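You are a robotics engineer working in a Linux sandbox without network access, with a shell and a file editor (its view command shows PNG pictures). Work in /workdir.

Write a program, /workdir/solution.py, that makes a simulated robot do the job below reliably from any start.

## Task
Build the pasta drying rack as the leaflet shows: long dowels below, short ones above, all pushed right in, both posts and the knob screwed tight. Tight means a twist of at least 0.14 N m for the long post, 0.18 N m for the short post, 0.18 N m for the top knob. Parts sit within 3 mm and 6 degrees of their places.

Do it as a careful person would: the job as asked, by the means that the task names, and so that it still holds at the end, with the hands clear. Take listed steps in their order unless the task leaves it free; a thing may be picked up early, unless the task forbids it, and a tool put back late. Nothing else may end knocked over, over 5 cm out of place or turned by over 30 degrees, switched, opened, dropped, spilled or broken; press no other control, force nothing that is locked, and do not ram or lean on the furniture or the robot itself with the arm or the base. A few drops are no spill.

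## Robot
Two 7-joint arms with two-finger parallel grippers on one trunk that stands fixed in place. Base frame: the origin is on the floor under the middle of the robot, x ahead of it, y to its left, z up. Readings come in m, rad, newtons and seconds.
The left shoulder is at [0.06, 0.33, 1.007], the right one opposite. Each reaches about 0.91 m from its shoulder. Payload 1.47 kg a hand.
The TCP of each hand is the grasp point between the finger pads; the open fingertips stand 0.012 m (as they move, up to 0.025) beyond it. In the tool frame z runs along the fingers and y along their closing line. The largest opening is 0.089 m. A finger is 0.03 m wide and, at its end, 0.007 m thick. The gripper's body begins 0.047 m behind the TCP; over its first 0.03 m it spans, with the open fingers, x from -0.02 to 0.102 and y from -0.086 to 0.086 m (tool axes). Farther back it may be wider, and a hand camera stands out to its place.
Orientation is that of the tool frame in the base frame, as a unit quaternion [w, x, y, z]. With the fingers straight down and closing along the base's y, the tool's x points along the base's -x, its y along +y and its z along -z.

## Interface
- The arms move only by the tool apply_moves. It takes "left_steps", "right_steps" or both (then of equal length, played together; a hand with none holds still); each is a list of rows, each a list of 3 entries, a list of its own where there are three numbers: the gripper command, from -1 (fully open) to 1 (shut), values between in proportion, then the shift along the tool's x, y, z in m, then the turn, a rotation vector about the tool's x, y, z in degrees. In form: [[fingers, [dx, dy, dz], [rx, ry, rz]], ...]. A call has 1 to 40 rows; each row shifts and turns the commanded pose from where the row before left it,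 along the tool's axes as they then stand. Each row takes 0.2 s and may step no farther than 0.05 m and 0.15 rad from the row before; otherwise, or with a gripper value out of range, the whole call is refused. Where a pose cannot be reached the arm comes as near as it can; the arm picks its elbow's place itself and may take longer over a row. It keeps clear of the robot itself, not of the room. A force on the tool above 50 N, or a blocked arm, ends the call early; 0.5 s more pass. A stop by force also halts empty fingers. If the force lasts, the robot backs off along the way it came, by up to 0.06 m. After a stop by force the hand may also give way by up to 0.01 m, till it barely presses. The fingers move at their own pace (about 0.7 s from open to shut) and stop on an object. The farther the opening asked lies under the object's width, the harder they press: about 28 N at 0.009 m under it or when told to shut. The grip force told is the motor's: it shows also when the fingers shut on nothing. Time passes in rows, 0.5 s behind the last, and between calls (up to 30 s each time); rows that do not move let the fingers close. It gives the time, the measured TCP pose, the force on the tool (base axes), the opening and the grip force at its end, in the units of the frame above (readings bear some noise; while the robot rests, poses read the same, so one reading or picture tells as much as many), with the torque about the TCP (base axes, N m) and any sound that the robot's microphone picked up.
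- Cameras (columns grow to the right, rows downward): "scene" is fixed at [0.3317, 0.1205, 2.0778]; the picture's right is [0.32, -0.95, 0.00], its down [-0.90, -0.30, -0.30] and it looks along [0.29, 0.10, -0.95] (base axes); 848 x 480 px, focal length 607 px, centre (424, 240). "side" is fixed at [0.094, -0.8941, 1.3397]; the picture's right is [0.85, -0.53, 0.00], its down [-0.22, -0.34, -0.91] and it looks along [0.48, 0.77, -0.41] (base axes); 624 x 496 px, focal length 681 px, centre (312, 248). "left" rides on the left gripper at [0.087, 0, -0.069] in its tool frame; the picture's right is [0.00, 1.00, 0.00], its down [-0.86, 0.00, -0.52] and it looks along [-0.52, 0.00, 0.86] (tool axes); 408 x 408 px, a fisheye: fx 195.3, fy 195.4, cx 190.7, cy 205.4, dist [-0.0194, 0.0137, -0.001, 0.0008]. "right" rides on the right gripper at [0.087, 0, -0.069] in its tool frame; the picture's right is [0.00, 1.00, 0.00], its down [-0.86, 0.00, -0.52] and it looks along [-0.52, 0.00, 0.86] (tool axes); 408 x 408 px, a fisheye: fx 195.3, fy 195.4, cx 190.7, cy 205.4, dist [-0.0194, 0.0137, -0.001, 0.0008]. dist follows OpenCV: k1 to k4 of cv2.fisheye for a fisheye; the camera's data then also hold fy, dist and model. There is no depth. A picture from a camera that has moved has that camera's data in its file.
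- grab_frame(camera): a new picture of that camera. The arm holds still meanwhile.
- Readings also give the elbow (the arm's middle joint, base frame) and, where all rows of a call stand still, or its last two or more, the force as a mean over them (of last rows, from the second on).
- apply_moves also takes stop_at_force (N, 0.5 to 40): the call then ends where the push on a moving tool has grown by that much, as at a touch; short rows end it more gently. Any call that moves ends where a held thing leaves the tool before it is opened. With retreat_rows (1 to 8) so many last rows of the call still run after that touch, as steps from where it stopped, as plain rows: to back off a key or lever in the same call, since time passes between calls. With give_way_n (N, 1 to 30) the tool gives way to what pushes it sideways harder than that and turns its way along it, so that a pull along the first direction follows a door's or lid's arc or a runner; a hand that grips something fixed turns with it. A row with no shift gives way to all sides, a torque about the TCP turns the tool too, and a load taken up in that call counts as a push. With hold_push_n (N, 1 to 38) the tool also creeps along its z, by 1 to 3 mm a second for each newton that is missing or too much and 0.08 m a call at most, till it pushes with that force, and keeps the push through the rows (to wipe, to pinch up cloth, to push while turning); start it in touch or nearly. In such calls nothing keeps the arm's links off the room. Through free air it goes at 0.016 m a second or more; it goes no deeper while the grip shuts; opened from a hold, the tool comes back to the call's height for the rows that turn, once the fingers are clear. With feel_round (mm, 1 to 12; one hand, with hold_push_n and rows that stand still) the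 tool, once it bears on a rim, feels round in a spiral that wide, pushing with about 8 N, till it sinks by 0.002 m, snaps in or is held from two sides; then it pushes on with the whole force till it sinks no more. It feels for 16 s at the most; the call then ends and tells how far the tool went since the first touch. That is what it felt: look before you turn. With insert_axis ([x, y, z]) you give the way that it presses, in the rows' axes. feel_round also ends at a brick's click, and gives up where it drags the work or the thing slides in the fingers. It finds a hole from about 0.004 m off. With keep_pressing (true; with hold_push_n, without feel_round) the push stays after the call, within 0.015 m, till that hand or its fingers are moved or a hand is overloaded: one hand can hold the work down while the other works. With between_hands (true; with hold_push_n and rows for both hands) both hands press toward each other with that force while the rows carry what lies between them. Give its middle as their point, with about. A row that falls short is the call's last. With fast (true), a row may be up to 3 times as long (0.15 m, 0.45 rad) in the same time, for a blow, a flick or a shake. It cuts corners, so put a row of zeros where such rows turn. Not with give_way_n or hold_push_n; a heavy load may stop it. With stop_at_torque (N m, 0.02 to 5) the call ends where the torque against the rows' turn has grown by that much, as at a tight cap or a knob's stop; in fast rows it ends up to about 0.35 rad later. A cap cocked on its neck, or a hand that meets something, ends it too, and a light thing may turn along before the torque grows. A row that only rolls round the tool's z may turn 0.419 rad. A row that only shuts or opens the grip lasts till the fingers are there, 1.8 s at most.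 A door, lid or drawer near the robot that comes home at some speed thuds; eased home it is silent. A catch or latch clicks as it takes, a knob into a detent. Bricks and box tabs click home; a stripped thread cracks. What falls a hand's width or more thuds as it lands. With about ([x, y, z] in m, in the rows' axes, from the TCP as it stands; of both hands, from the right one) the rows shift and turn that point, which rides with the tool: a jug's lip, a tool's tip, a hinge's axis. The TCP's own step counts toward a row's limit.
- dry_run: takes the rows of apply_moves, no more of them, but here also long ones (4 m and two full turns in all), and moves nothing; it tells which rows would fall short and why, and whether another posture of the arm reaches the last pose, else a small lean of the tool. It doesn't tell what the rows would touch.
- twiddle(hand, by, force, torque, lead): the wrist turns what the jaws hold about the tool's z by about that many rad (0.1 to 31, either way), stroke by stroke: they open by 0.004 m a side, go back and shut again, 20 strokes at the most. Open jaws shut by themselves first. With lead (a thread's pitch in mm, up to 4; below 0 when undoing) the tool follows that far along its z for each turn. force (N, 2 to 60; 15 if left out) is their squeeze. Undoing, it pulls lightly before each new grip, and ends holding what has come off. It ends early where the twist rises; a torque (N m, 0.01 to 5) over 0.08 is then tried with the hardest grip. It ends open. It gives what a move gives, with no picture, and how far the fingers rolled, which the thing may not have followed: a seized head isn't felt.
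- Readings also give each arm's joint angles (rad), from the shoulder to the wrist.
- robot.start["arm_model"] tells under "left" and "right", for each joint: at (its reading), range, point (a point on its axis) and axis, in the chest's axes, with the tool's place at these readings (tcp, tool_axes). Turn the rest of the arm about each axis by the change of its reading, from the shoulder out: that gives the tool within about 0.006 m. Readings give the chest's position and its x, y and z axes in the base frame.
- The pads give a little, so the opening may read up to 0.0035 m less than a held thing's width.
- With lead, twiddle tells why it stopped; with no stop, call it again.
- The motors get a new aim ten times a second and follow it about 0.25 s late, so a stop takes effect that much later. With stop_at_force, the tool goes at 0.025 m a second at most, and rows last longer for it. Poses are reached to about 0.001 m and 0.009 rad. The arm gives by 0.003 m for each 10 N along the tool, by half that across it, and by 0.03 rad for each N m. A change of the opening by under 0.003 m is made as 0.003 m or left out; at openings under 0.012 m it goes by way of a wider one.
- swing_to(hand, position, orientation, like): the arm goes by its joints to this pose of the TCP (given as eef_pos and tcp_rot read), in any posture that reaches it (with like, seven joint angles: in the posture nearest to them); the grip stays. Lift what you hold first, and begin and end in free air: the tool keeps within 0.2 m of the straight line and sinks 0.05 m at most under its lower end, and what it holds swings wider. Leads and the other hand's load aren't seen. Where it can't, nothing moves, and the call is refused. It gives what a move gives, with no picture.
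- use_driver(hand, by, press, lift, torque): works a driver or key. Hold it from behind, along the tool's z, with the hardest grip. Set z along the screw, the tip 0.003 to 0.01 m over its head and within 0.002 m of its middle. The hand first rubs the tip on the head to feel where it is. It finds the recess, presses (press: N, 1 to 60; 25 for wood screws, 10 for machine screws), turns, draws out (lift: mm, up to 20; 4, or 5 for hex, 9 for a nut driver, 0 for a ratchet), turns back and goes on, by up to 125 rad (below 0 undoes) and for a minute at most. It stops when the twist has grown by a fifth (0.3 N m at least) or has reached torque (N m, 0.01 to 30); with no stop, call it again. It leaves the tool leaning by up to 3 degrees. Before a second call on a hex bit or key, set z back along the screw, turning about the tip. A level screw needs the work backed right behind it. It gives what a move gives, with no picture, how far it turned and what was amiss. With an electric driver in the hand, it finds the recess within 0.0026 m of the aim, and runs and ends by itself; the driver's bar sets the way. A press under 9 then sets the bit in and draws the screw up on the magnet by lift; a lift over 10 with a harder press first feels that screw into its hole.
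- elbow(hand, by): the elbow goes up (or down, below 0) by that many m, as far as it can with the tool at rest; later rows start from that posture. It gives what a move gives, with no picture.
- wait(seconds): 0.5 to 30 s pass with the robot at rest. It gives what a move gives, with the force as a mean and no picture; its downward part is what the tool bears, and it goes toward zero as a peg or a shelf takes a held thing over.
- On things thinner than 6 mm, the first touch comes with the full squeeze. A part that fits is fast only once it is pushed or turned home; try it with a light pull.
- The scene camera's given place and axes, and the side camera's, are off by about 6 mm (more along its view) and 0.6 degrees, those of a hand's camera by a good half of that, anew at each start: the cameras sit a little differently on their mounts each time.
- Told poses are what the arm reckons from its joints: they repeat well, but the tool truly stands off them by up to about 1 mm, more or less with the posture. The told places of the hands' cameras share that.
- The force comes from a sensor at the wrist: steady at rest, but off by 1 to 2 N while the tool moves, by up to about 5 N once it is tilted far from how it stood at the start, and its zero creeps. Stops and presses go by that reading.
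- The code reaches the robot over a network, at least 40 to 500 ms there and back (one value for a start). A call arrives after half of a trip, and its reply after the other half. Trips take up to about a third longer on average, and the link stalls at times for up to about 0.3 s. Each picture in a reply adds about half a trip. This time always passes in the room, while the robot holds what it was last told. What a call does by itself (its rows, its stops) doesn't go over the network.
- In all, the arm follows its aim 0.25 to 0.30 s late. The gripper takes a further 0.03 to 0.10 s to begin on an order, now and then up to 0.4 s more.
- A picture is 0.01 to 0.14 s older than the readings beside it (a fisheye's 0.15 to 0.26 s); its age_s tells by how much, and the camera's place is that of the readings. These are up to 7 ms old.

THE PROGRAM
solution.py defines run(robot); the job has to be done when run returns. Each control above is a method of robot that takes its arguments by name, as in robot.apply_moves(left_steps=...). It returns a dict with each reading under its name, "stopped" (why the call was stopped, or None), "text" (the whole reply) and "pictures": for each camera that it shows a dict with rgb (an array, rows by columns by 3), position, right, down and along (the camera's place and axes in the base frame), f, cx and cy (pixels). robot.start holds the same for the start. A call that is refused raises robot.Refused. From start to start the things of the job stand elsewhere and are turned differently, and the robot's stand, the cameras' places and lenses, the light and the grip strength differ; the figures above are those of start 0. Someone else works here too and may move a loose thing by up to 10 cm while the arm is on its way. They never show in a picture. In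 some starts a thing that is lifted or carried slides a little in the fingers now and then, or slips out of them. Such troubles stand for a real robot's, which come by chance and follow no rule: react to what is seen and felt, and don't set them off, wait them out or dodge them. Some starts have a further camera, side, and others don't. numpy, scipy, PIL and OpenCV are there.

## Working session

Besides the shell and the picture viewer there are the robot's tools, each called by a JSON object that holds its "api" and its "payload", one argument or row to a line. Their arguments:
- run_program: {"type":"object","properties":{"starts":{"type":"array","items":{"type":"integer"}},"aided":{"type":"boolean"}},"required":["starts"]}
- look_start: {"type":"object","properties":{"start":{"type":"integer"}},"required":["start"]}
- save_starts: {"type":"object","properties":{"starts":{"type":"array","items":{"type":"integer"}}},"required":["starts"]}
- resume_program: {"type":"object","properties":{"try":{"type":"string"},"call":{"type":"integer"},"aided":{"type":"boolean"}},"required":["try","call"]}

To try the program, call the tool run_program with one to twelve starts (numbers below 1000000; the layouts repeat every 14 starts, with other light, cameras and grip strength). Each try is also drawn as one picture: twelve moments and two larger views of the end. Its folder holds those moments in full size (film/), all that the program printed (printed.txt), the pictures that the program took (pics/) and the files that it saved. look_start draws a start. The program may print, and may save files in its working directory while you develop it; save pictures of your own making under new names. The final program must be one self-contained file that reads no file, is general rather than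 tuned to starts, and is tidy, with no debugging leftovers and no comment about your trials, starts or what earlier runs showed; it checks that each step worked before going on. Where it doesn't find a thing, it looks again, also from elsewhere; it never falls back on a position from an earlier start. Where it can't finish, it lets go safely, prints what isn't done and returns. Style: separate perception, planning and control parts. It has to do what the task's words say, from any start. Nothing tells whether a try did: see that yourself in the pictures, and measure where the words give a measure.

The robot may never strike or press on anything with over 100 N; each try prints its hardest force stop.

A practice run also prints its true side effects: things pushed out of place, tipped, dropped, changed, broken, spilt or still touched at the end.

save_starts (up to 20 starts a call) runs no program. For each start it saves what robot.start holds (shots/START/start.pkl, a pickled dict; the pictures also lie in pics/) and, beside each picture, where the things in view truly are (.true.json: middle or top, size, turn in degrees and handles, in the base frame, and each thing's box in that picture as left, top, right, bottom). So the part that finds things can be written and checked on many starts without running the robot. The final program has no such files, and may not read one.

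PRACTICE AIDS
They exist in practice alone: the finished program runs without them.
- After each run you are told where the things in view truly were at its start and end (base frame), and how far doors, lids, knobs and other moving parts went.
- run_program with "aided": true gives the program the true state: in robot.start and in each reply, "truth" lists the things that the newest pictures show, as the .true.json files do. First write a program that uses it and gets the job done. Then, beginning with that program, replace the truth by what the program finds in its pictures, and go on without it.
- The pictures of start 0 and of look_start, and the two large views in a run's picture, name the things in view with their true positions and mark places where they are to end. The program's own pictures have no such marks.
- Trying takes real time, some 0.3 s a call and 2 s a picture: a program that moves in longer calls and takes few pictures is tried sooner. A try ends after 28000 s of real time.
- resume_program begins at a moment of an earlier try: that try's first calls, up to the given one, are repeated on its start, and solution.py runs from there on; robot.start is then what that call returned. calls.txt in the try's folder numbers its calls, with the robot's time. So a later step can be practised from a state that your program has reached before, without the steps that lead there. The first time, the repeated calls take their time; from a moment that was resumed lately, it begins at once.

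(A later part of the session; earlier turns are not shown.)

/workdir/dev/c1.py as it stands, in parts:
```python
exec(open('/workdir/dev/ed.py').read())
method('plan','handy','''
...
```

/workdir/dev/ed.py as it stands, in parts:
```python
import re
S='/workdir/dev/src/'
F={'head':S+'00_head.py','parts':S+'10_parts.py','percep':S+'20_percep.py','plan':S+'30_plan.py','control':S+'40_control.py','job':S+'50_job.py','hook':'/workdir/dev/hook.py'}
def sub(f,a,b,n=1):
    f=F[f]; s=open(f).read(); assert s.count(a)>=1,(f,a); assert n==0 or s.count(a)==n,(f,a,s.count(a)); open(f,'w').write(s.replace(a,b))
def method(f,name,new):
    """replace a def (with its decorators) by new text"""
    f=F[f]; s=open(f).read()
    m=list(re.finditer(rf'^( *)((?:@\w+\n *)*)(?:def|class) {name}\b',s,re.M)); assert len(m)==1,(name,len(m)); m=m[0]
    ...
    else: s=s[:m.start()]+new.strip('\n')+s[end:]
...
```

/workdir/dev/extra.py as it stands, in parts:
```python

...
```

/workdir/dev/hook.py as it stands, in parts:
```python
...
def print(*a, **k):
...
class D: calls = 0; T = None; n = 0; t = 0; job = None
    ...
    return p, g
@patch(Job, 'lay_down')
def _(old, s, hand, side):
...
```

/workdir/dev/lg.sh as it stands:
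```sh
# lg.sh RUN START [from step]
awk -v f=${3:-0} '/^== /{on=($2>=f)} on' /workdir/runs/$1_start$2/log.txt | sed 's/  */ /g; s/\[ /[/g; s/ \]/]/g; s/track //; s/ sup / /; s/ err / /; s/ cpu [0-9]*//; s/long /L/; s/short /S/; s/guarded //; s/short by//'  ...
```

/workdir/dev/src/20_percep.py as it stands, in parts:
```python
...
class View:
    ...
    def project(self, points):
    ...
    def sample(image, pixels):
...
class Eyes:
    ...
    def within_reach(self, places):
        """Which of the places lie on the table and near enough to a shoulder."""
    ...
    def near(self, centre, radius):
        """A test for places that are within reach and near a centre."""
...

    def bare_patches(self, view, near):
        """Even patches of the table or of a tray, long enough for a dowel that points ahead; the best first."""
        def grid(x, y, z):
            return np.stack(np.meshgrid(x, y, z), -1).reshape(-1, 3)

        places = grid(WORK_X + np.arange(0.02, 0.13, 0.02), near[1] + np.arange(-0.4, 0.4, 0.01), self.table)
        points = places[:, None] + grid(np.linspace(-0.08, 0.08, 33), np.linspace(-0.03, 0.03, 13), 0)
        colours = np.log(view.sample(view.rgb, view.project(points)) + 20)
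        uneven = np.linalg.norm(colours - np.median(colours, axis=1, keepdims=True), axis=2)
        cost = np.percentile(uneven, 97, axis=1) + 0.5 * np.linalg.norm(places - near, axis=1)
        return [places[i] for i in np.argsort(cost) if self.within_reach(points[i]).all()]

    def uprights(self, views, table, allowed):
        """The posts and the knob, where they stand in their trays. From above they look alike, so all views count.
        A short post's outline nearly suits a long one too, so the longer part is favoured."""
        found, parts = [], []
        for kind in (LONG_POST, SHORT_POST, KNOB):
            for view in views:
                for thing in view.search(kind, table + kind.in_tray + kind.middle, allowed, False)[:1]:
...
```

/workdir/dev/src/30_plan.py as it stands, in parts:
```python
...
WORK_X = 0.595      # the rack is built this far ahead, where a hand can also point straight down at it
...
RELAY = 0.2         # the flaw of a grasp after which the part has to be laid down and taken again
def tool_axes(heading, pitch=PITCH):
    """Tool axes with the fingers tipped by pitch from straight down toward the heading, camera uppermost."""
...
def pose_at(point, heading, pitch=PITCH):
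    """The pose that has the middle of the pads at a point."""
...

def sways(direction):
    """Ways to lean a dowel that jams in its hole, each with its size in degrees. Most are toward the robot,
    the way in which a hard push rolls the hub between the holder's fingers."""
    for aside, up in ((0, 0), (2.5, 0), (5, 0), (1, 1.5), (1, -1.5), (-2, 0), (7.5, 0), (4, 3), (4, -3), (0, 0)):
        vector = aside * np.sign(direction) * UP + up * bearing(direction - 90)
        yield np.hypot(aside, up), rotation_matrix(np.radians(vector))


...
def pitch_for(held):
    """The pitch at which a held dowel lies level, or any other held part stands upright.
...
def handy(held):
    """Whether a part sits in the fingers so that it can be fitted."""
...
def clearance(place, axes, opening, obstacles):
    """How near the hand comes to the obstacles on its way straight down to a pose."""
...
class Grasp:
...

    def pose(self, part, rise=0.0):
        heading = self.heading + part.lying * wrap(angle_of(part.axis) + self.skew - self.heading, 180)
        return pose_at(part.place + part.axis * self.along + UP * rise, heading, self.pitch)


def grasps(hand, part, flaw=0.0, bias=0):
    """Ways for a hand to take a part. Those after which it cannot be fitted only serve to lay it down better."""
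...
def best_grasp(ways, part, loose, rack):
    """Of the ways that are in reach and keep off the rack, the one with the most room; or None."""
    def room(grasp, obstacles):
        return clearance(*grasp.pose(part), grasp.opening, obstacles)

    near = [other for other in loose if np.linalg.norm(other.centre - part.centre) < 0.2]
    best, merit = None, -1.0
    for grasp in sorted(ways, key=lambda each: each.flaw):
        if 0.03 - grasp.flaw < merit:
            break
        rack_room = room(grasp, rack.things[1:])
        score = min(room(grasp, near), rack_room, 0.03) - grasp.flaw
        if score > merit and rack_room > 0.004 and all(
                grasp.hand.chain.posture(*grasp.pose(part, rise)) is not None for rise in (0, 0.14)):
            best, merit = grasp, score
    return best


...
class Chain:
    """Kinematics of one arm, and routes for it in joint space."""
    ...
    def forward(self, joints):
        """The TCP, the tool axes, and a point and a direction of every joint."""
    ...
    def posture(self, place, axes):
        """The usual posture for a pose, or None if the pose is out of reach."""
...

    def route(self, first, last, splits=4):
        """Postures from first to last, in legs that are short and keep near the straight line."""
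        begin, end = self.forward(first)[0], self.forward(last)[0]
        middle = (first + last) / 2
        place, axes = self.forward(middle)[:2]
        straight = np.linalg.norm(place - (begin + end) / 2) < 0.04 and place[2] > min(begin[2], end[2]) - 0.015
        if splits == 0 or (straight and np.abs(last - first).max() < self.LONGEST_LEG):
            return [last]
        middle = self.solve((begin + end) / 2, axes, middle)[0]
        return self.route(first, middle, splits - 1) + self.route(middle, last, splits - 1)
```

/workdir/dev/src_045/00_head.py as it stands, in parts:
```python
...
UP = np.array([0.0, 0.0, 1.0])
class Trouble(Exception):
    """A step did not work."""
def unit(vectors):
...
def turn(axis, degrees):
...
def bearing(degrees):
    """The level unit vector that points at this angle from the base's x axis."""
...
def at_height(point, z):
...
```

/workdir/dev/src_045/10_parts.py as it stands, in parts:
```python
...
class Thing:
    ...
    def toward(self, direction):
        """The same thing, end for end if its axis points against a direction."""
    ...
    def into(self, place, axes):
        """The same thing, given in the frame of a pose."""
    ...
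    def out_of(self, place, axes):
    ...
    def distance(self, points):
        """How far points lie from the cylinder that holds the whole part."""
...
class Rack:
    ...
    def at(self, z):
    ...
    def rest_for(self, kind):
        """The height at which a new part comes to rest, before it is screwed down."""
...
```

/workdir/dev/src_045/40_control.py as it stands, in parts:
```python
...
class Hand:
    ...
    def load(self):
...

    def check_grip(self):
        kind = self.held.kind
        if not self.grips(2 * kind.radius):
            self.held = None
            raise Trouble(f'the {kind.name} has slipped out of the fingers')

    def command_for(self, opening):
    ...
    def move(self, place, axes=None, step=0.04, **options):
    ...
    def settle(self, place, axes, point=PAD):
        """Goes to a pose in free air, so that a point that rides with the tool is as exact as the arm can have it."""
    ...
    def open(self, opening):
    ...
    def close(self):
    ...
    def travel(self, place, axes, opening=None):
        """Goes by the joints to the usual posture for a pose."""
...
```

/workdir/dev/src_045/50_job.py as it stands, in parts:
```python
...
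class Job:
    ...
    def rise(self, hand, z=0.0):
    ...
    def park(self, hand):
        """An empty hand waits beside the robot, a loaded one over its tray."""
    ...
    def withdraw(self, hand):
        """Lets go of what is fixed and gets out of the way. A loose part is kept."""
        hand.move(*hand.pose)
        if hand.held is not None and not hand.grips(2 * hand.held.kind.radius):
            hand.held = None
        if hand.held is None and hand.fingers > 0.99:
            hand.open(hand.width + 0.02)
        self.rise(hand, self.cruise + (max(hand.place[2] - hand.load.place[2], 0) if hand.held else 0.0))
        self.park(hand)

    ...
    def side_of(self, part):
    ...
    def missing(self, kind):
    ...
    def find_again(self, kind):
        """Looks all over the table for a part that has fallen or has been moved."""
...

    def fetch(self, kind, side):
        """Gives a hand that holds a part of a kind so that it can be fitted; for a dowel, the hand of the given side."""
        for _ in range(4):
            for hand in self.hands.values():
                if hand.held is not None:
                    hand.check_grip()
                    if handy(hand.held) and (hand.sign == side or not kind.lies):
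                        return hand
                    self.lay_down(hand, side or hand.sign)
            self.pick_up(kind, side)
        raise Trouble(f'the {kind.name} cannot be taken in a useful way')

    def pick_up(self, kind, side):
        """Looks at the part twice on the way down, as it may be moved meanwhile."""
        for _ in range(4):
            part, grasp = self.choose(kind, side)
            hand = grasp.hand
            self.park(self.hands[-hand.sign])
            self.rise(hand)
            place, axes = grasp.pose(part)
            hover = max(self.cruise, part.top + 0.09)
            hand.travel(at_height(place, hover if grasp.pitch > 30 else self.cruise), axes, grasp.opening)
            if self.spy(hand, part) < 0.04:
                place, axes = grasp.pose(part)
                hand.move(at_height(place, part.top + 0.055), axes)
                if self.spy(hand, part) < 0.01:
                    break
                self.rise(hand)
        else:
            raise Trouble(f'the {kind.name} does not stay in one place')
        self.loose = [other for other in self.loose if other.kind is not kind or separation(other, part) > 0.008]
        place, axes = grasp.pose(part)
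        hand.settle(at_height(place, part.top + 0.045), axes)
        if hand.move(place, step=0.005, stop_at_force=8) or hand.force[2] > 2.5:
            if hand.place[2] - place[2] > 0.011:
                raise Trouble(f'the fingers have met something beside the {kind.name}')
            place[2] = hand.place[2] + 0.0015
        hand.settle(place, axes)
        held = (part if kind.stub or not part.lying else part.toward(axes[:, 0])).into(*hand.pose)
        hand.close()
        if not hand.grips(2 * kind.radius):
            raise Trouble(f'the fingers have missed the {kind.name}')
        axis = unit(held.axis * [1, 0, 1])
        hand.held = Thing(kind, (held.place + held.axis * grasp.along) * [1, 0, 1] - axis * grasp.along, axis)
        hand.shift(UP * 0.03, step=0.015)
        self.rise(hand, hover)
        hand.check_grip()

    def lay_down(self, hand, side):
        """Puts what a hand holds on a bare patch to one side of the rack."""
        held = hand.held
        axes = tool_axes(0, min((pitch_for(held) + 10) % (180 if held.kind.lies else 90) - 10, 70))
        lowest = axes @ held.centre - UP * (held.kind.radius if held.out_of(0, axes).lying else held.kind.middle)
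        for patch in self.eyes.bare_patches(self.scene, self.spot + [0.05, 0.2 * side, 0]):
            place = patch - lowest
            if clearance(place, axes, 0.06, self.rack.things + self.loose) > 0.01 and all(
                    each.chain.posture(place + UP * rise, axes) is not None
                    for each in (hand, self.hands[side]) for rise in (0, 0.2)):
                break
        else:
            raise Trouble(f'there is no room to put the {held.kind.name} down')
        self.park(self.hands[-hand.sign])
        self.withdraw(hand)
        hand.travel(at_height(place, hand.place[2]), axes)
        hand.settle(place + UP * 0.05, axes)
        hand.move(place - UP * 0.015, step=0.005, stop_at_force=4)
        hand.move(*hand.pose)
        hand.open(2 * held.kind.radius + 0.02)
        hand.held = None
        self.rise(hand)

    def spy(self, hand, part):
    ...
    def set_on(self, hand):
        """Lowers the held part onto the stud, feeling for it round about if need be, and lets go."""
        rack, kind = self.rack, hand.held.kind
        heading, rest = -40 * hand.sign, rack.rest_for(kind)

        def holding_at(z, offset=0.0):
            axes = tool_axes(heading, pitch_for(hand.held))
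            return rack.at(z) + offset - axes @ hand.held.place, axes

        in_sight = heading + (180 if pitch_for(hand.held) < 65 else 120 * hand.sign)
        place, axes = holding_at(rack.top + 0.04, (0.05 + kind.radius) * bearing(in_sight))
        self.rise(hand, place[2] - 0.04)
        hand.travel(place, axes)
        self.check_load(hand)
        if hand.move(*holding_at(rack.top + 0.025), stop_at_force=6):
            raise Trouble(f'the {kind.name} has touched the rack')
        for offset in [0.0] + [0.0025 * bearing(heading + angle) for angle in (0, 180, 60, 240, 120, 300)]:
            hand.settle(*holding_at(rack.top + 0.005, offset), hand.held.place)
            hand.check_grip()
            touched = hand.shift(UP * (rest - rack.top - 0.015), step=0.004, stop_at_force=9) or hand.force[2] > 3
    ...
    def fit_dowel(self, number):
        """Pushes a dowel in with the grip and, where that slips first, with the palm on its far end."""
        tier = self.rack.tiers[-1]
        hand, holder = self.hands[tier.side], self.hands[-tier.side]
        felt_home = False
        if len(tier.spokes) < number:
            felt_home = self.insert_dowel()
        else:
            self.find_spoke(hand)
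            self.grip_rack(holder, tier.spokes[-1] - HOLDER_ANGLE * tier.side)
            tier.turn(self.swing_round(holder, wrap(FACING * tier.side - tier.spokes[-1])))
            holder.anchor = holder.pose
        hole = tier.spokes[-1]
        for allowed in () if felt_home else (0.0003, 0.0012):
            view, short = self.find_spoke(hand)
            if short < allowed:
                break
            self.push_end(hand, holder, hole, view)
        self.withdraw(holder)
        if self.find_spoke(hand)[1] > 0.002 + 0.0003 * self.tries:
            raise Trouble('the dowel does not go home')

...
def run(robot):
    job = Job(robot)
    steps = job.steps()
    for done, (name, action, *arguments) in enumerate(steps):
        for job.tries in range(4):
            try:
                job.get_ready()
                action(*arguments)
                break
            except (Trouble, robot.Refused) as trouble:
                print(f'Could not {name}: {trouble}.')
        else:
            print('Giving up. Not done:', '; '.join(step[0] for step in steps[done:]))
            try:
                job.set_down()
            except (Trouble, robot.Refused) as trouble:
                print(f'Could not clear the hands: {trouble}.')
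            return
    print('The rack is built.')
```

```bash
cd /workdir && cat > dev/c2.py <<'EOF'
exec(open('/workdir/dev/ed.py').read())
method('percep','bare_patches','''
    def bare_patches(self, view, near):
        """Even patches of the table or of a tray that are long enough for a dowel, the best first.
        Each is given by its middle and the direction of its length."""
        def grid(x, y, z):
            return np.stack(np.meshgrid(x, y, z), -1).reshape(-1, 3)

        places = grid(WORK_X + np.arange(0.02, 0.21, 0.02), near[1] + np.arange(-0.4, 0.4, 0.02), self.table)
        patch, found = grid(np.linspace(-0.08, 0.08, 33), np.linspace(-0.03, 0.03, 13), 0), []
        for heading in range(-180, 180, 45):
            points = places[:, None] + patch @ turn('z', heading).T
            colours = np.log(view.sample(view.rgb, view.project(points)) + 20)
            uneven = np.linalg.norm(colours - np.median(colours, axis=1, keepdims=True), axis=2)
            costs = np.percentile(uneven, 97, axis=1) + 0.5 * np.linalg.norm(places - near, axis=1)
            on_table = self.within_reach(points).all(axis=1)
            found += [(cost, place, heading) for cost, place in zip(costs[on_table], places[on_table])]
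        return [each[1:] for each in sorted(found, key=lambda each: each[0])[:400]]
''')
sub('plan','''def sways(direction):''','''def resting_pose(held, patch, heading):
    """The pose in which a held part stands or lies on a patch of the table."""
    axes = tool_axes(heading, min((pitch_for(held) + 10) % (180 if held.kind.lies else 90) - 10, 70))
    height = held.kind.radius if held.out_of(0, axes).lying else held.kind.middle
    return patch + UP * height - axes @ held.centre, axes


def sways(direction):''')
sub('plan','''        if score > merit and rack_room > 0.004 and all(
                grasp.hand.chain.posture(*grasp.pose(part, rise)) is not None for rise in (0, 0.14)):
''','''        if score > merit and rack_room > 0.004 and grasp.hand.chain.gets_down_to(*grasp.pose(part)):
''')
sub('plan','''    def pose(self, part, rise=0.0):''','''    def pose(self, part):''')
sub('plan','''part.axis * self.along + UP * rise, heading''','''part.axis * self.along, heading''')
sub('plan','''    def route(self, first''','''    def gets_down_to(self, place, axes):
        """Whether a pose is in reach, and the way to it from above."""
        return all(self.posture(place + UP * rise, axes) is not None for rise in (0, 0.16))

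    def route(self, first''')
method('control','grips','''
    def grips(self, width, excess=0.002):
        return self.fingers > 0.99 and -0.004 < self.width - width < excess

    @property
    def loaded(self):
        """Whether the part that was taken is still there, if only askew."""
        return self.held is not None and self.grips(2 * self.held.kind.radius, 0.008)
''')
method('control','check_grip','''
    def check_grip(self):
        if not self.loaded:
            name, self.held = self.held.kind.name, None
            raise Trouble(f'the {name} has slipped out of the fingers')
''')
sub('job','''        if hand.held is not None and not hand.grips(2 * hand.held.kind.radius):
            hand.held = None
        if hand.held is None and hand.fingers > 0.99:
            hand.open(hand.width + 0.02)
''','''        if not hand.loaded:
            hand.held = None
            if hand.fingers > 0.99:
                hand.open(hand.width + 0.02)
''')
method('job','choose','''
    def way_to_take(self, part, side):
        """The best grasp for a loose part, or None. A dowel has to get into the hand of the given side."""
        first = side if part.kind.lies else self.side_of(part)
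        ways = [*grasps(self.hands[first], part, 0.0, (0, 15, -15)[self.tries % 3]),
                *grasps(self.hands[-first], part, RELAY if part.kind.lies else 0.05)]
        return best_grasp(ways, part, [other for other in self.loose if other is not part], self.rack)

    def choose(self, kind, side):
        """A loose part of a kind and the way to take it; of several, the nearest to the rack on the given side."""
        if self.missing(kind):
            self.find_again(kind)
        parts = [part for part in self.loose if part.kind is kind]
        if not parts:
            raise Trouble(f'no {kind.name} is to be seen')
        for part in sorted(parts, key=lambda each: np.linalg.norm(each.place - self.spot - [0, 0.1 * side, 0])):
            grasp = self.way_to_take(part, side)
            if grasp is not None:
                return part, grasp
        raise Trouble(f'the {kind.name} is out of reach')
''')
method('job','fetch','''
    def fetch(self, kind, side):
        """Gives a hand that holds a part so that it can be fitted; for a dowel, the hand of the given side."""
        for _ in range(4):
            for hand in self.hands.values():
                if hand.held is not None:
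                    hand.check_grip()
                    if handy(hand.held) and hand.grips(2 * kind.radius) and (hand.sign == side or not kind.lies):
                        return hand
                    self.lay_down(hand, side or hand.sign)
            self.pick_up(kind, side)
        raise Trouble(f'the {kind.name} cannot be taken in a useful way')
''')
sub('job','''            hand.travel(at_height(place, hover if grasp.pitch > 30 else self.cruise), axes, grasp.opening)
''','''            hand.travel(at_height(place, hover), axes, grasp.opening)
''')
sub('job','''        held = (part if kind.stub or not part.lying else part.toward(axes[:, 0])).into(*hand.pose)
        hand.close()
        if not hand.grips(2 * kind.radius):
            raise Trouble(f'the fingers have missed the {kind.name}')
        axis = unit(held.axis * [1, 0, 1])
''','''        if part.lying and not kind.stub:
            part = part.toward(axes[:, 0] * (1 if kind.lies else -1))
        held = part.into(*hand.pose)
        hand.close()
        if not hand.grips(2 * kind.radius, 0.008):
            raise Trouble(f'the fingers have missed the {kind.name}')
        axis = unit(held.axis * [1, 0, 1])
''')
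method('job','lay_down','''
    def lay_down(self, hand, side):
        """Puts what a hand holds on a bare patch to one side of the rack, where it can be taken in a useful way."""
        held, rack = hand.held, self.rack
        for patch, heading in self.eyes.bare_patches(self.scene, self.spot + [0.05, 0.2 * side, 0]):
            place, axes = resting_pose(held, patch, heading)
            if (rack.parts[0].distance(patch) > 0.09 and hand.chain.gets_down_to(place, axes)
                    and clearance(place, axes, 0.06, rack.things + self.loose) > 0.01):
                grasp = self.way_to_take(held.out_of(place, axes), side)
                if grasp is not None and grasp.flaw < RELAY:
                    break
        else:
            raise Trouble(f'there is no room to put the {held.kind.name} down')
        self.park(self.hands[-hand.sign])
        self.rise(hand)
        hand.travel(at_height(place, self.cruise), axes)
        hand.settle(place + UP * 0.05, axes)
        hand.move(place - UP * 0.015, step=0.005, stop_at_force=4)
        hand.move(*hand.pose)
        hand.open(2 * held.kind.radius + 0.02)
        hand.held = None
        self.rise(hand)
''')
sub('job','''        heading, rest = -40 * hand.sign, rack.rest_for(kind)

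        def holding_at(z, offset=0.0):
            axes = tool_axes(heading, pitch_for(hand.held))
            return rack.at(z) + offset - axes @ hand.held.place, axes

        in_sight = heading + (180 if pitch_for(hand.held) < 65 else 120 * hand.sign)
        place, axes = holding_at(rack.top + 0.04, (0.05 + kind.radius) * bearing(in_sight))
''','''        inverted, rest = pitch_for(hand.held) < 0, rack.rest_for(kind)
        heading = (-60 if inverted else -40) * hand.sign

        def holding_at(z, offset=0.0):
            axes = tool_axes(heading + 180 * inverted, pitch_for(hand.held))
            return rack.at(z) + offset - axes @ hand.held.place, axes

        place, axes = holding_at(rack.top + 0.04, -(0.05 + kind.radius) * bearing(heading))
''')
sub('job','for job.tries in range(4):','for job.tries in range(6):')
sub('job','0.002 + 0.0003 * self.tries','0.002 + 0.0003 * min(self.tries, 3)')
sub('hook','''@patch(Job, 'lay_down')''','''@patch(Hand, 'grips')
def _(old, h, width, *a):
    r = old(h, width, *a)
    if not r and h.fingers > 0.99: print('    width %.1f not %.1f' % (h.width * 1000, width * 1000))
    return r
@patch(Job, 'lay_down')''')
EOF
python dev/c2.py; cat > dev/t24.py <<'EOF'
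exec(open('/workdir/dev/t16.py').read())
np.set_printoptions(precision=2)
st=pickle.load(open('/workdir/shots/2/start.pkl','rb'))
C={1:Chain(st,'left'),-1:Chain(st,'right')}
def check(c,A,B):
    a,b=c.posture(*A),c.posture(*B)
    if a is None or b is None: return None
    R=[a]+c.route(a,b); low=[9,9,9,0,0]
    for p,q in zip(R,R[1:]):
        for t in np.linspace(0,1,6):
            tcp,tool,P,_=c.forward(p+(q-p)*t)
            arm=P[3]+np.linspace(0,1,6)[:,None]*(P[5]-P[3]); arm=arm[arm[:,0]>0.40]
            cam=tcp+tool@[0.102,0,-0.06]
            low=[min(low[0],arm[:,2].min(initial=9)),min(low[1],tcp[2]),min(low[2],cam[2]),max(low[3],np.abs(q-p).max()),len(R)]
    return low
for sg,y in ((1,-0.01),(1,0.19),(-1,-0.01),(-1,0.19)):
  for top in (0.774+0.04+0.0735,0.905+.04+.035,0.993+.04+.024):
    B=pose_at(np.array([0.6,y,top])-0.064*bearing(-60*sg),-60*sg+180,-45); res=[]
    for h in (-90,-45,0,45,90):
      for x,dy in ((0.62,0.2),(0.75,0.3),(0.7,0.45)):
        A=pose_at(np.array([x,y+dy*sg,max(0.94,top-0.03)]),h*sg,45); r=check(C[sg],A,B)
        if r: res.append(r)
    res=np.array(res)
    back=check(C[sg],B,(np.array([0.36,sg*0.48,1.08]),tool_axes(0,20)))
    print(sg,y,'%.2f'%top,len(res),res.min(axis=0)[:3] if len(res) else None,res.max(axis=0)[3:] if len(res) else None,'back',np.array(back))
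EOF
python dev/t24.py
```

```text
1 -0.01 0.89 14 [1.08 0.89 0.86] [1.08 5.  ] back [1.08 0.89 0.86 0.94 3.  ]
1 -0.01 0.98 14 [1.09 0.95 0.96] [1.06 5.  ] back [1.16 0.99 0.96 1.06 3.  ]
1 -0.01 1.06 12 [1.16 1.03 1.03] [0.95 5.  ] back [1.22 1.06 1.03 0.63 5.  ]
1 0.19 0.89 13 [1.09 0.89 0.86] [1.07 5.  ] back [1.09 0.89 0.86 0.84 3.  ]
1 0.19 0.98 13 [1.1  0.95 0.96] [1.07 5.  ] back [1.17 0.99 0.96 0.93 3.  ]
1 0.19 1.06 13 [1.14 1.03 1.03] [1.1 5. ] back [1.24 1.06 1.03 1.01 3.  ]
-1 -0.01 0.89 13 [1.08 0.89 0.86] [1.09 5.  ] back [1.09 0.89 0.86 0.93 3.  ]
-1 -0.01 0.98 13 [1.09 0.95 0.96] [1.05 5.  ] back [1.16 0.99 0.96 1.04 3.  ]
-1 -0.01 1.06 12 [1.16 1.03 1.03] [0.95 5.  ] back [1.22 1.06 1.03 0.61 5.  ]
-1 0.19 0.89 13 [1.04 0.89 0.86] [1.07 5.  ] back [1.04 0.89 0.86 0.76 5.  ]
-1 0.19 0.98 13 [1.09 0.95 0.96] [1.08 5.  ] back [1.13 0.99 0.96 0.8  5.  ]
-1 0.19 1.06 12 [1.14 1.03 1.03] [1.08 5.  ] back [1.2  1.06 1.03 0.86 5.  ]
```

```bash
cd /workdir; python dev/mk.py dev 8
```

```text
with extra
```

{"api": "run_program", "payload": {
  "starts": [1,2,4,6],
  "aided": true
}}

```text
start 1: the program ran to its end; ended at 709 s after 564 calls; force stops 0; side effects: none; picture: runs/047_start1/film.png
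truly, at the start (base frame, m): drying rack foot middle [0.702, 0.139, 0.757], turned -87.0 degrees; hub middle [0.617, 0.328, 0.758], turned -86.0 degrees; long dowel middle [0.672, 0.397, 0.761], turned -86.0 degrees; long dowel middle [0.669, 0.437, 0.761], turned -86.0 degrees; long dowel middle [0.667, 0.477, 0.761], turned -86.0 degrees; long dowel middle [0.664, 0.517, 0.761], turned -86.0 degrees; hub middle [0.61, -0.055, 0.758], turned -90.0 degrees; short dowel middle [0.67, -0.12, 0.761], turned -90.0 degrees; short dowel middle [0.67, -0.16, 0.761], turned -90.0 degrees; short dowel middle [0.67, -0.2, 0.761], turned -90.0 degrees; short dowel middle [0.67, -0.24, 0.761], turned -90.0 degrees; long post middle [0.801, 0.346, 0.816], turned -86.0 degrees; short post middle [0.795, -0.06, 0.795], turned -90.0 degrees; top knob middle [0.705, -0.06, 0.763], turned -90.0 degrees
truly, at the end (base frame, m): drying rack foot middle [0.596, 0.137, 0.757], turned -80.0 degrees; hub middle [0.595, 0.137, 0.881], turned -84.0 degrees; long dowel middle [0.508, 0.13, 0.877], turned 110.0 degrees; long dowel middle [0.671, 0.437, 0.761], turned -86.0 degrees; long dowel middle [0.668, 0.476, 0.761], turned -86.0 degrees; long dowel middle [0.665, 0.516, 0.761], turned -86.0 degrees; hub middle [0.61, -0.055, 0.758], turned -90.0 degrees; short dowel middle [0.67, -0.12, 0.761], turned -90.0 degrees; short dowel middle [0.67, -0.16, 0.761], turned -90.0 degrees; short dowel middle [0.67, -0.2, 0.761], turned -90.0 degrees; short dowel middle [0.67, -0.24, 0.761], turned -90.0 degrees; long post middle [0.596, 0.137, 0.834], turned -128.0 degrees; short post middle [0.795, -0.06, 0.795], turned -90.0 degrees; top knob middle [0.705, -0.06, 0.763], turned -90.0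 degrees; grey rack tray middle [0.695, -0.145, 0.749], turned -90.0 degrees; blue rack tray middle [0.697, 0.423, 0.749], turned -86.0 degrees
truly, parts that move: white pizza box left side turns from 90 (shut) to 0 (open) degrees: 0 at the start, 0 to 0 on the way, 0 at the end; white pizza box left front ear turns from 90 (shut) to 0 (open) degrees: -0 at the start, -0 to -0 on the way, -0 at the end
Could not set the long post on: the long post has slipped out of the fingers.
Could not slide a hub onto the long post: the hub has slipped out of the fingers.
Could not slide a hub onto the long post: the hub has slipped out of the fingers.
Could not push long dowel 1 in: the long dowel has slipped out of the fingers.
The rack is built.
calls 564 t 709.1

start 2: the program ran to its end; ended at 753 s after 544 calls; force stops 0; side effects: none; picture: runs/047_start2/film.png
truly, at the start (base frame, m): drying rack foot middle [0.696, 0.122, 0.757], turned -79.0 degrees; hub middle [0.626, 0.318, 0.758], turned -88.0 degrees; long dowel middle [0.684, 0.385, 0.761], turned -88.0 degrees; long dowel middle [0.682, 0.425, 0.761], turned -88.0 degrees; long dowel middle [0.681, 0.465, 0.761], turned -88.0 degrees; long dowel middle [0.679, 0.505, 0.761], turned -88.0 degrees; hub middle [0.676, -0.05, 0.758], turned -94.0 degrees; short dowel middle [0.731, -0.119, 0.761], turned -94.0 degrees; short dowel middle [0.729, -0.159, 0.761], turned -94.0 degrees; short dowel middle [0.726, -0.199, 0.761], turned -94.0 degrees; short dowel middle [0.723, -0.238, 0.761], turned -94.0 degrees; long post middle [0.811, 0.33, 0.816], turned -88.0 degrees; short post middle [0.86, -0.067, 0.795], turned -94.0 degrees; top knob middle [0.77, -0.061, 0.763], turned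 -94.0 degrees; blue rack tray middle [0.708, 0.411, 0.749], turned -88.0 degrees
truly, at the end (base frame, m): drying rack foot middle [0.604, 0.113, 0.757], turned -66.0 degrees; hub middle [0.604, 0.113, 0.881], turned -86.0 degrees; long dowel middle [0.514, 0.107, 0.874], turned -82.0 degrees; long dowel middle [0.682, 0.423, 0.761], turned -88.0 degrees; long dowel middle [0.681, 0.463, 0.761], turned -88.0 degrees; long dowel middle [0.679, 0.503, 0.761], turned -88.0 degrees; hub middle [0.676, -0.05, 0.758], turned -94.0 degrees; short dowel middle [0.731, -0.119, 0.761], turned -94.0 degrees; short dowel middle [0.729, -0.159, 0.761], turned -94.0 degrees; short dowel middle [0.726, -0.199, 0.761], turned -94.0 degrees; short dowel middle [0.723, -0.238, 0.761], turned -94.0 degrees; long post middle [0.604, 0.113, 0.834], turned -62.0 degrees; short post middle [0.86, -0.067, 0.795], turned -94.0 degrees; top knob middle [0.77, -0.061, 0.763], turned -94.0 degrees; grey rack tray middle [0.755, -0.145, 0.749], turned -94.0 degrees; blue rack tray middle [0.708, 0.409, 0.749], turned -88.0 degrees
Could not set the long post on: the long post has slipped out of the fingers.
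Could not slide a hub onto the long post: the hub has slipped out of the fingers.
Could not push long dowel 1 in: the long dowel has slipped out of the fingers.
The rack is built.
calls 544 t 752.5

start 4: the program ran to its end; ended at 995 s after 644 calls; force stops 0; side effects: none; picture: runs/047_start4/film.png
truly, at the start (base frame, m): drying rack foot middle [0.709, 0.187, 0.757], turned 137.0 degrees; hub middle [0.624, 0.386, 0.758], turned -93.0 degrees; long dowel middle [0.688, 0.448, 0.761], turned -93.0 degrees; long dowel middle [0.69, 0.488, 0.761], turned -93.0 degrees; long dowel middle [0.693, 0.528, 0.761], turned -93.0 degrees; long dowel middle [0.695, 0.568, 0.761], turned -93.0 degrees; hub middle [0.619, -0.006, 0.758], turned -90.0 degrees; short dowel middle [0.678, -0.072, 0.761], turned -90.0 degrees; short dowel middle [0.678, -0.112, 0.761], turned -90.0 degrees; short dowel middle [0.678, -0.152, 0.761], turned -90.0 degrees; short dowel middle [0.677, -0.192, 0.761], turned -90.0 degrees; long post middle [0.809, 0.381, 0.816], turned -93.0 degrees; short post middle [0.804, -0.013, 0.795], turned -90.0 degrees; top knob middle [0.714, -0.012, 0.763], turned -90.0 degrees; grey rack tray middle [0.703, -0.097, 0.749], turned -90.0 degrees
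truly, at the end (base frame, m): drying rack foot middle [0.599, 0.196, 0.757], turned 172.0 degrees; hub middle [0.599, 0.196, 0.881], turned 2.0 degrees; long dowel middle [0.51, 0.193, 0.878], turned 92.0 degrees; long dowel middle [0.691, 0.484, 0.761], turned -93.0 degrees; long dowel middle [0.693, 0.524, 0.761], turned -93.0 degrees; long dowel middle [0.695, 0.564, 0.761], turned -93.0 degrees; hub middle [0.619, -0.006, 0.758], turned -90.0 degrees; short dowel middle [0.678, -0.072, 0.761], turned -90.0 degrees; short dowel middle [0.678, -0.112, 0.761], turned -90.0 degrees; short dowel middle [0.678, -0.152, 0.761], turned -90.0 degrees; short dowel middle [0.677, -0.192, 0.761], turned -90.0 degrees; long post middle [0.599, 0.196, 0.834], turned -132.0 degrees; short post middle [0.804, -0.013, 0.795], turned -90.0 degrees; top knob middle [0.714, -0.012, 0.763], turned -90.0 degrees; blue rack tray middle [0.715, 0.468, 0.749], turned -93.0 degrees; grey rack tray middle [0.703, -0.097, 0.749], turned -90.0 degrees
Could not set the long post on: the long post has slipped out of the fingers.
Could not slide a hub onto the long post: the hub has slipped out of the fingers.
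Could not slide a hub onto the long post: the hub has slipped out of the fingers.
Could not push long dowel 1 in: the long dowel has slipped out of the fingers.
The rack is built.
calls 644 t 995.0

start 6: the program ran to its end; ended at 600 s after 463 calls; force stops 0; side effects: none; picture: runs/047_start6/film.png
truly, at the start (base frame, m): drying rack foot middle [0.692, 0.055, 0.757], turned 117.0 degrees; hub middle [0.63, 0.255, 0.758], turned -91.0 degrees; long dowel middle [0.691, 0.319, 0.761], turned -91.0 degrees; long dowel middle [0.692, 0.359, 0.761], turned -91.0 degrees; long dowel middle [0.692, 0.399, 0.761], turned -91.0 degrees; long dowel middle [0.693, 0.439, 0.761], turned -91.0 degrees; hub middle [0.611, -0.167, 0.758], turned -83.0 degrees; short dowel middle [0.679, -0.224, 0.761], turned -83.0 degrees; short dowel middle [0.683, -0.264, 0.761], turned -83.0 degrees; short dowel middle [0.688, -0.304, 0.761], turned -83.0 degrees; short dowel middle [0.693, -0.343, 0.761], turned -83.0 degrees; long post middle [0.815, 0.257, 0.816], turned -91.0 degrees; short post middle [0.796, -0.15, 0.795], turned -83.0 degrees; top knob middle [0.706, -0.161, 0.763], turned -83.0 degrees; grey rack tray middle [0.706, -0.246, 0.749], turned -83.0 degrees
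truly, at the end (base frame, m): drying rack foot middle [0.595, 0.053, 0.757], turned 123.0 degrees; hub middle [0.595, 0.053, 0.88], turned -87.0 degrees; long dowel middle [0.507, 0.049, 0.877], turned -87.0 degrees; long dowel middle [0.691, 0.362, 0.761], turned -92.0 degrees; long dowel middle [0.692, 0.402, 0.761], turned -92.0 degrees; long dowel middle [0.693, 0.442, 0.761], turned -92.0 degrees; hub middle [0.611, -0.167, 0.758], turned -83.0 degrees; short dowel middle [0.679, -0.224, 0.761], turned -83.0 degrees; short dowel middle [0.683, -0.264, 0.761], turned -83.0 degrees; short dowel middle [0.688, -0.304, 0.761], turned -83.0 degrees; short dowel middle [0.693, -0.343, 0.761], turned -83.0 degrees; long post middle [0.595, 0.053, 0.834], turned -168.0 degrees; short post middle [0.796, -0.15, 0.795], turned -83.0 degrees; top knob middle [0.706, -0.161, 0.763], turned -83.0 degrees; grey rack tray middle [0.706, -0.246, 0.749], turned -83.0 degrees; blue rack tray middle [0.715, 0.346, 0.749], turned -92.0 degrees
truly, parts that move: white pizza box left side turns from 90 (shut) to 0 (open) degrees: 0 at the start, 0 to 0 on the way, 0 at the end
Could not set the long post on: the long post has slipped out of the fingers.
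Could not slide a hub onto the long post: the hub has slipped out of the fingers.
Could not push long dowel 1 in: the long dowel has slipped out of the fingers.
The rack is built.
calls 463 t 599.7
```

```bash
cd /workdir; rm -rf dev/src_047; cp -r dev/src dev/src_047; for s in 1 2 4 6; do echo "--- $s"; sh dev/lg.sh 047 $s 2 2000 | sed 's/rack #[0-9]* \[[-0-9 ]*\] \[[-0-9. ]*\];//g; s/stroke [^;]*;//g; s/ on #[^;]*;//g; s/ #[0-9]* [LS]*[a-z]* \[[^;]*;//g' | grep -v "^== [35]" | cut -c1-760; done
```

```text
--- 1

== 2 set the Lpost on call 96 t 133 | INJECT drop at [781.4 332.8 935.9] share 0.1; ! apply_moves 154.5 ['heard: thud']; now [([783, 332, 816], 0, -81)]; width 0.0 not 28.0;Could not set the Lpost on: the long post has slipped out of the fingers.;
== 2 set the Lpost on call 124 t 168 |  guess [781.1 330.3 797.3] up 0.94 pin #23 Lpost 0.91 [-0.2 -1.3 0.]; axis [-0.0, -0.0, 1.0] [782.8 330.8 797.];   load moved [0.2 -1.7 -0.3] #27 Lpost 0.75 [-1.1 -0.6 -0.5]; l stop Sby [-0.4 0.1 9.5] F [0. 0.2 0.7];
== 4 slide a hub onto the Lpost call 228 t 311 | ! apply_moves 334.8 ['stopped in row 4 (left hand): the held thing left the tool; the commanded pose is now the measured one']; width 0.0 not 58.0;Could not slide a hub onto the Lpost: the hub has slipped out of the fingers.;
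== 4 slide a hub onto the Lpost call 255 t 345 |  guess [618.8 329.7 757.8] up 0.87 pin #36 hub 0.88 [1.9 -0.5 -2.2]; axis [0.01, -0.01, 1.0] [617.9 328.5 755.8]; INJECT drop at [604.4 308. 933.6] share 0.2; now [([606, 325, 758], 0, -74), ([610, -55, 758], 0, -90)]; width 0.0 not 58.0;Could not slide a hub onto the Lpost: the hub has slipped out of the fingers.;
== 4 slide a hub onto the Lpost call 310 t 412 |  guess [608.5 325. 757.8] up 0.99 pin #43 hub 0.88 [1.2 -0.8 -2.7] lean 1.8; axis [0.03, 0.0, 1.0] [607.2 324.2 755.3];   load moved [0. 0.5 0.8] #47 hub 0.74 [-0.2 0.9 -1.6] TILT 1; l stop Sby [-0.1 0.5 32.] F [-0.2 0.2 0.3]; l stop Sby [0.2 -0.1 33.9] F [-0.1 0. 0.8]; l stop Sby [0.8 -0.9 8.9] F [1.8 0.5 1.5];
== 6 push Ldowel 1 in call 400 t 524 | INJECT drop at [611.2 315.1 923.1] share 0.7; ! apply_moves 553.2 ['heard: thud']; now [([621, 315, 759], 97, 50), ([671, 437, 761], 90, -86), ([668, 476, 761], 90, -86), ([665, 516, 761], 90, -86)]; width 0.0 not 10.0;Could not push Ldowel 1 in: the long dowel has slipped out of the fingers.;
== 6 push Ldowel 1 in call 434 t 565 | guess [622.1 314.4 749.8] lying 0.97 pin #57 Ldowel 0.98 [-0. 0. -0.2] dyaw -24.5 slope -4.9 TILT 97; axis [-0.43, 0.9, -0.09] [621. 315. 758.8]; grasp left h -64 p 50 skew 0 aL0.000 flaw 0.006;   load moved [-1.1 3.2 0.7] #61 Ldowel 0.70 [-0.1 0.6 0.3] dyaw -12.4 slope 0.3 TILT 92; hole 93.2 -0.8;  hole 93.6 -0.4;   l end Sby [0.3 5.1 0.4] F [-1.5 5.6 0.8]; press F [-2 28 -1] yield [2 1 0] 0.6/9 0.3/14 0.7/19 0.8/23 1.6/28; eased [1.1 0. 0.5] [3.2 1.3 -0.1] w 58.0;  spokes 0.8 -8.7; OUT 10.0 true 10.2 tilt 92 yaw 7; OUT 10.2 sag 2.3 true 10.3 tilt 92 yaw 7; l stop Sby [-0.2 15. -0.7] F [-0.1 0.8 -0.2]; press F [-6 35 -2] yield [5 -4 2] -0.4/6 -0.1/10 -0.2/14 -0.1/20 -0.0/25 1.5/28 9.3/28 10.9/35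 11.5/34 11.6/35
== 7 turn the hub on call 555 t 693 |The rack is built.;calls 564 t 709.1;spot [595. 137.8 740.];

--- 2

== 2 set the Lpost on call 97 t 144 | INJECT drop at [624.7 205.4 886.7] share 0.7; now [([519, 250, 754], 90, 79)]; width 0.0 not 28.0;Could not set the Lpost on: the long post has slipped out of the fingers.;
== 2 set the Lpost on call 127 t 186 |  guess [537.6 248.7 758.9] lying 0.78 pin #22 Lpost 0.90 [-1.1 -1.7 1.6] lean 89.6 TILT 90; axis [-0.99, 0.17, 0.01] [536.6 245.1 755.4];   load moved [3.2 -3.4 -2.6] #26 Lpost 0.66 [1.8 -2.8 -1.2] TILT 1; l stop Sby [1.2 1.5 8.6] F [0.9 1.3 0.9];
== 4 slide a hub onto the Lpost call 228 t 331 | INJECT drop at [568.5 208. 950.1] share 0.7; ! apply_moves 362.8 ['heard: thud']; now [([627, 235, 769], 90, 4), ([676, -50, 758], 0, -94)]; width 0.0 not 58.0;Could not slide a hub onto the Lpost: the hub has slipped out of the fingers.;
== 4 slide a hub onto the Lpost call 262 t 378 |  guess [627. 223.6 773.9] lying 0.56 pin #35 hub 0.63 [-1.2 -0.7 1.4] lean 87.6 TILT 90; axis [-0.09, 1.0, 0.04] [625.8 234.3 770.4]; grasp left h -85 p 43 skew 0 aL0.013 flaw 0.007;   load moved [0.4 -0.8 1.] #39 hub 0.45 [-0.7 0.2 1.2] TILT 2; l stop Sby [0.3 -0. 12.3] F [-0.5 0.8 1.1];
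== 6 push Ldowel 1 in call 351 t 507 | INJECT drop at [672.7 370.1 928.2] share 0.1; ! apply_moves 539.4 ['heard: thud']; now [([665, 366, 759], 83, -103), ([682, 423, 761], 90, -88), ([681, 463, 761], 90, -88), ([679, 503, 761], 90, -88)]; width 0.0 not 10.0;Could not push Ldowel 1 in: the long dowel has slipped out of the fingers.;
== 6 push Ldowel 1 in call 385 t 555 | guess [668. 364.9 749.9] lying 0.93 pin #49 Ldowel 0.95 [-0.2 -1.8 2.2] dyaw 4.8 slope 8.1 TILT 83; axis [-0.98, 0.14, 0.14] [664.8 364.2 761.2]; grasp left h -8 p 37 skew 0 aL0.000 flaw 0.001;   load moved [-1.7 -0.7 -0.7] #53 Ldowel 0.66 [-1.7 0.1 0.9] dyaw -1.4 slope 0.1 TILT 91; hole 95.1 0.1;  hole 94.1 -0.9;   press F [-2 28 0] yield [2 0 -1] 3.5/3 3.2/7 3.7/12 3.7/16 3.9/20 3.8/24 4.2/28; eased [1. -0.1 0.3] [4.4 -1.1 -0.1] w 58.1;  spokes 0.5 -1.4; OUT 2.2 true 0.2 tilt 93 yaw -1; OUT 2.0 sag 3.4 true 0.2 tilt 93 yaw -1; l stop Sby [-0.5 14.4 0.6] F [-0.5 0.9 -0.2]; press F [-7 35 -2] yield [5 -3 0] -0.1/4 -0.2/8 0.2/13 0.3/17 0.3/22 0.5/26 1.1/30 1.5/37 2.0/34 1.7/36 2.3/36 2.5/36 2.9/35 3.2/36; eased [
== 7 turn the hub on call 535 t 737 |The rack is built.;calls 544 t 752.5;spot [595. 122.7 740.1];

--- 4

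== 2 set the Lpost on call 95 t 162 | INJECT drop at [774.3 362.6 931.9] share 0.1; ! apply_moves 190.4 ['heard: thud']; now [([775, 362, 816], 0, -111)]; width 0.0 not 28.0;Could not set the Lpost on: the long post has slipped out of the fingers.;
== 2 set the Lpost on call 124 t 208 |  guess [772.6 366.4 797.7] up 0.92 pin #23 Lpost 0.91 [-0.5 1.9 0.2]; axis [-0.0, -0.0, 1.0] [774.6 363.9 797.2];   load moved [-0.3 0.7 -0.9] #27 Lpost 0.76 [-0.6 2. -0.4]; l stop Sby [-0.2 -0.3 9.3] F [-0.8 0. 0.6];
== 4 slide a hub onto the Lpost call 244 t 398 | INJECT drop at [581.7 312. 945.] share 0.5; ! apply_moves 430.1 ['heard: thud']; now [([643, 376, 758], 180, -25), ([619, -6, 758], 0, -90)]; width 0.0 not 58.0;Could not slide a hub onto the Lpost: the hub has slipped out of the fingers.;
== 4 slide a hub onto the Lpost call 274 t 447 |  guess [643.6 376. 758.2] up 0.87 pin #36 hub 0.87 [-0.8 2.5 4.2] lean 14.8 TILT 180; axis [0.13, -0.22, 0.97] [642.2 378.5 762.2]; grasp left h -55 p 45 skew 0 aL0.013 flaw 0.012; ! apply_moves 516.6 ['stopped in row 3 (left hand): the held thing left the tool; the commanded pose is now the measured one']; width 0.0 not 58.0;Could not slide a hub onto the Lpost: the hub has slipped out of the fingers.;
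== 4 slide a hub onto the Lpost call 326 t 527 |  guess [641. 379.3 758.2] up 0.80 pin #43 hub 0.89 [-0.5 1.6 1.4] lean 13.4 TILT 180; axis [0.23, -0.03, 0.97] [644.5 378.6 759.4]; l stop Sby [0.2 -0.1 7.] F [-0.6 0.5 1.2];   load moved [3.5 -2.2 -0.4] #47 hub 0.72 [-0.8 1.7 0.2] lean 15.0 TILT 167; l stop Sby [-0.4 -0.4 10.7] F [0.2 0. 0.7];
== 6 push Ldowel 1 in call 407 t 651 | INJECT drop at [647.7 397.5 926.9] share 0.4; ! apply_moves 684.5 ['heard: thud']; now [([649, 397, 750], 90, -127), ([690, 489, 761], 90, -93), ([693, 528, 761], 90, -93), ([695, 568, 761], 90, -93)]; width 0.0 not 10.0;Could not push Ldowel 1 in: the long dowel has slipped out of the fingers.;
== 6 push Ldowel 1 in call 439 t 699 | guess [646.2 399. 750.2] lying 0.97 pin #57 Ldowel 0.99 [-0.8 2.3 0.4] dyaw -0.4 slope -1.8; axis [-0.79, 0.61, -0.03] [648.2 399.3 750.4]; grasp left h 123 p 43 skew -20 aL0.000 flaw 0.024; l stop Sby [0.2 -0. 7.6] F [-0.6 -0.2 1.3];   load moved [1.1 2.2 0.4] #61 Ldowel 0.45 [0.7 2. 1.5] dyaw -2.5 slope 0.2 TILT 87; hole 95.4 0.4;  hole 94.5 -0.5;   l stop Sby [-0.4 10.3 0.6] F [-0.3 2. 0.5]; l stop Sby [-0. 7.4 -0.3] F [0.9 1.4 -0.3]; press 0.3/5 1.0/9 0.9/13 1.3/17 5.4/17 12.9/17 21.0/17; eased [0.3 -0.9 1.4] [-1.8 3.3 0.3] w 57.7;  spokes 1.0 -0.5; OUT 8.9 true 9.4 tilt 84 yaw 0; OUT 9.2 sag 5.3 true 10.4 tilt 84 yaw 0; l stop Sby [-0.6 10.9 -0.1] F [0.4 0.9 0.4]; ! apply_moves 855.8 ['stopped in row 1 (rig
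== 7 turn the hub on call 637 t 980 |The rack is built.;calls 644 t 995.0;spot [595. 189.4 739.7];

--- 6

== 2 set the Lpost on call 90 t 126 | INJECT drop at [736.2 208.9 921.] share 0.3; ! apply_moves 148.8 ['heard: thud']; now [([754, 277, 767], 82, -4)]; width 0.0 not 28.0;Could not set the Lpost on: the long post has slipped out of the fingers.;
== 2 set the Lpost on call 118 t 164 |  guess [754.9 258.6 760.5] lying 1.00 pin #23 Lpost 1.00 [1.2 0.4 1.7] lean 81.6 TILT 82; axis [0.01, 0.99, 0.15] [755. 258.6 765.9]; grasp left h -91 p 37 skew 0 aL0.073 flaw 0.008;   load moved [0.8 1.2 -1.3] #27 Lpost 0.79 [2. 1. 0.6] TILT 1; l stop Sby [-0.2 -0.3 8.5] F [0.3 0.3 0.5];
== 4 slide a hub onto the Lpost call 224 t 305 | INJECT drop at [612.6 225.8 937.2] share 0.2; ! apply_moves 329.9 ['heard: thud']; now [([611, 230, 765], 16, -116), ([611, -167, 758], 0, -83)]; width 0.0 not 58.0;Could not slide a hub onto the Lpost: the hub has slipped out of the fingers.;
== 4 slide a hub onto the Lpost call 256 t 347 |  guess [615.3 229.9 759.5] up 0.67 pin #36 hub 0.88 [1.2 0.2 1.3] lean 16.4 TILT 16; axis [0.09, 0.27, 0.96] [612.2 230.2 766.3]; grasp left h 49 p 45 skew 0 aL0.013 flaw 0.021;   load moved [1.4 -1.9 -0.6] #40 hub 0.57 [-0.6 0.2 0.4] TILT 11; l stop Sby [0.9 0.8 27.3] F [1. 0.6 0.6];
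== 6 push Ldowel 1 in call 344 t 455 | INJECT drop at [604.4 222.1 923.3] share 0.8; now [([646, 237, 759], 97, 153), ([691, 362, 761], 90, -92), ([692, 402, 761], 90, -92), ([693, 442, 761], 90, -92)]; width 0.0 not 10.0;Could not push Ldowel 1 in: the long dowel has slipped out of the fingers.;
== 6 push Ldowel 1 in call 377 t 495 | guess [647.6 236.2 751.5] lying 1.00 pin #50 Ldowel 1.00 [1.4 0.2 2.5] dyaw -1.7 slope -5.7 TILT 97; axis [0.48, 0.87, -0.1] [647.4 237.2 761.5]; grasp left h -119 p 51 skew 0 aL0.000 flaw 0.011;   load moved [-0.3 -1.5 0.6] #54 Ldowel 0.79 [0.3 0.6 2.3] dyaw -0.3 slope -0.1 TILT 91; hole 92.1 0.1;  hole 91.5 -0.5;   l end Sby [0.1 3.1 0.1] F [-1.2 4.4 0.]; press F [-2 22 1] yield [2 1 0] 0.1/8 0.3/12 2.1/15 6.2/15 12.0/16 12.0/22; eased [0.3 0. 0.1] [0.6 0.8 -0.3] w 57.8;  spokes 0.0 -0.5; OUT -0.3 true 0.0 tilt 92 yaw 0;
== 7 turn the hub on call 456 t 587 |The rack is built.;calls 463 t 599.7;spot [595. 54.7 739.6];
```

```bash
cd /workdir && grep -A14 "OUT 9.2" runs/047_start4/log.txt | cut -c1-330; sed -i 's/^DROPS = .*/DROPS = {14: 1, 16: 1, 20: 1, 27: 1}/' dev/extra.py; cat >> dev/extra.py <<'EOF'
MOVES = {4: (0.0, 0.035), 8: (0.0, -0.035), 14: (0.03, 0.02), 22: (-0.03, -0.02), 27: (0.0, -0.03)}
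@patch(Job, 'steps')
def _(old, job):
    st = old(job); D.n_step = -1; ready = job.get_ready
    def get_ready():
        if not job.tries:
            D.n_step += 1
            if D.n_step in MOVES: job.spot = job.spot + [*MOVES[D.n_step], 0]
        ready()
    job.get_ready = get_ready
    return st
EOF
python dev/mk.py dev
```

```text
    OUT 9.2 sag 5.3 true 10.4 tilt 84 yaw 0
    guarded l stop short by [-0.6 10.9 -0.1] F [0.4 0.9 0.4]
   ! apply_moves 855.8 ['stopped in row 1 (right hand): the arm was blocked; the commanded pose is now the measured one']
    press F [-9 36 -1] yield [ 24 -34   0] -0.4/4 -0.5/8 0.1/11 0.1/15 0.2/19 3.2/22 3.3/-0 3.3/6 3.3/8 3.5/14 3.8/18 3.6/22 4.0/26 4.4/29 5.2/34 5.9/35 7.3/35 9.1/35 10.0/34 10.3/35 10.2/36 10.2/36 12.7/34 12.9/37
    eased [ 2.6 -0.7  2.7] [ 5.3 -1.9  2.3] w 57.7
    rack #67 [594 173] [ 0.7 -0.8]
    spokes -0.2 err 0.3
    OUT 2.6 true 0.4 tilt 89 yaw -3
    OUT 2.5 sag 1.5 true 0.4 tilt 89 yaw -3
    guarded l stop short by [-0.7 12.  -1. ] F [-0.5  0.3 -0.1]
    press F [-3 36 -5] yield [ 6 -7 -2] 0.1/5 -0.1/10 0.3/14 0.4/18 0.4/22 0.8/26 1.1/33 0.9/35 1.2/35 1.7/37 1.4/36 1.9/37 1.7/34 1.8/36
    eased [ 1.  -1.4  1. ] [-1.2  1.2  2.1] w 58.0
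    rack #69 [598 164] [0.  2.8]
    spokes 1.8 err 0.0
    OUT -1.3 true -0.3 tilt 90 yaw -2
with extra
```

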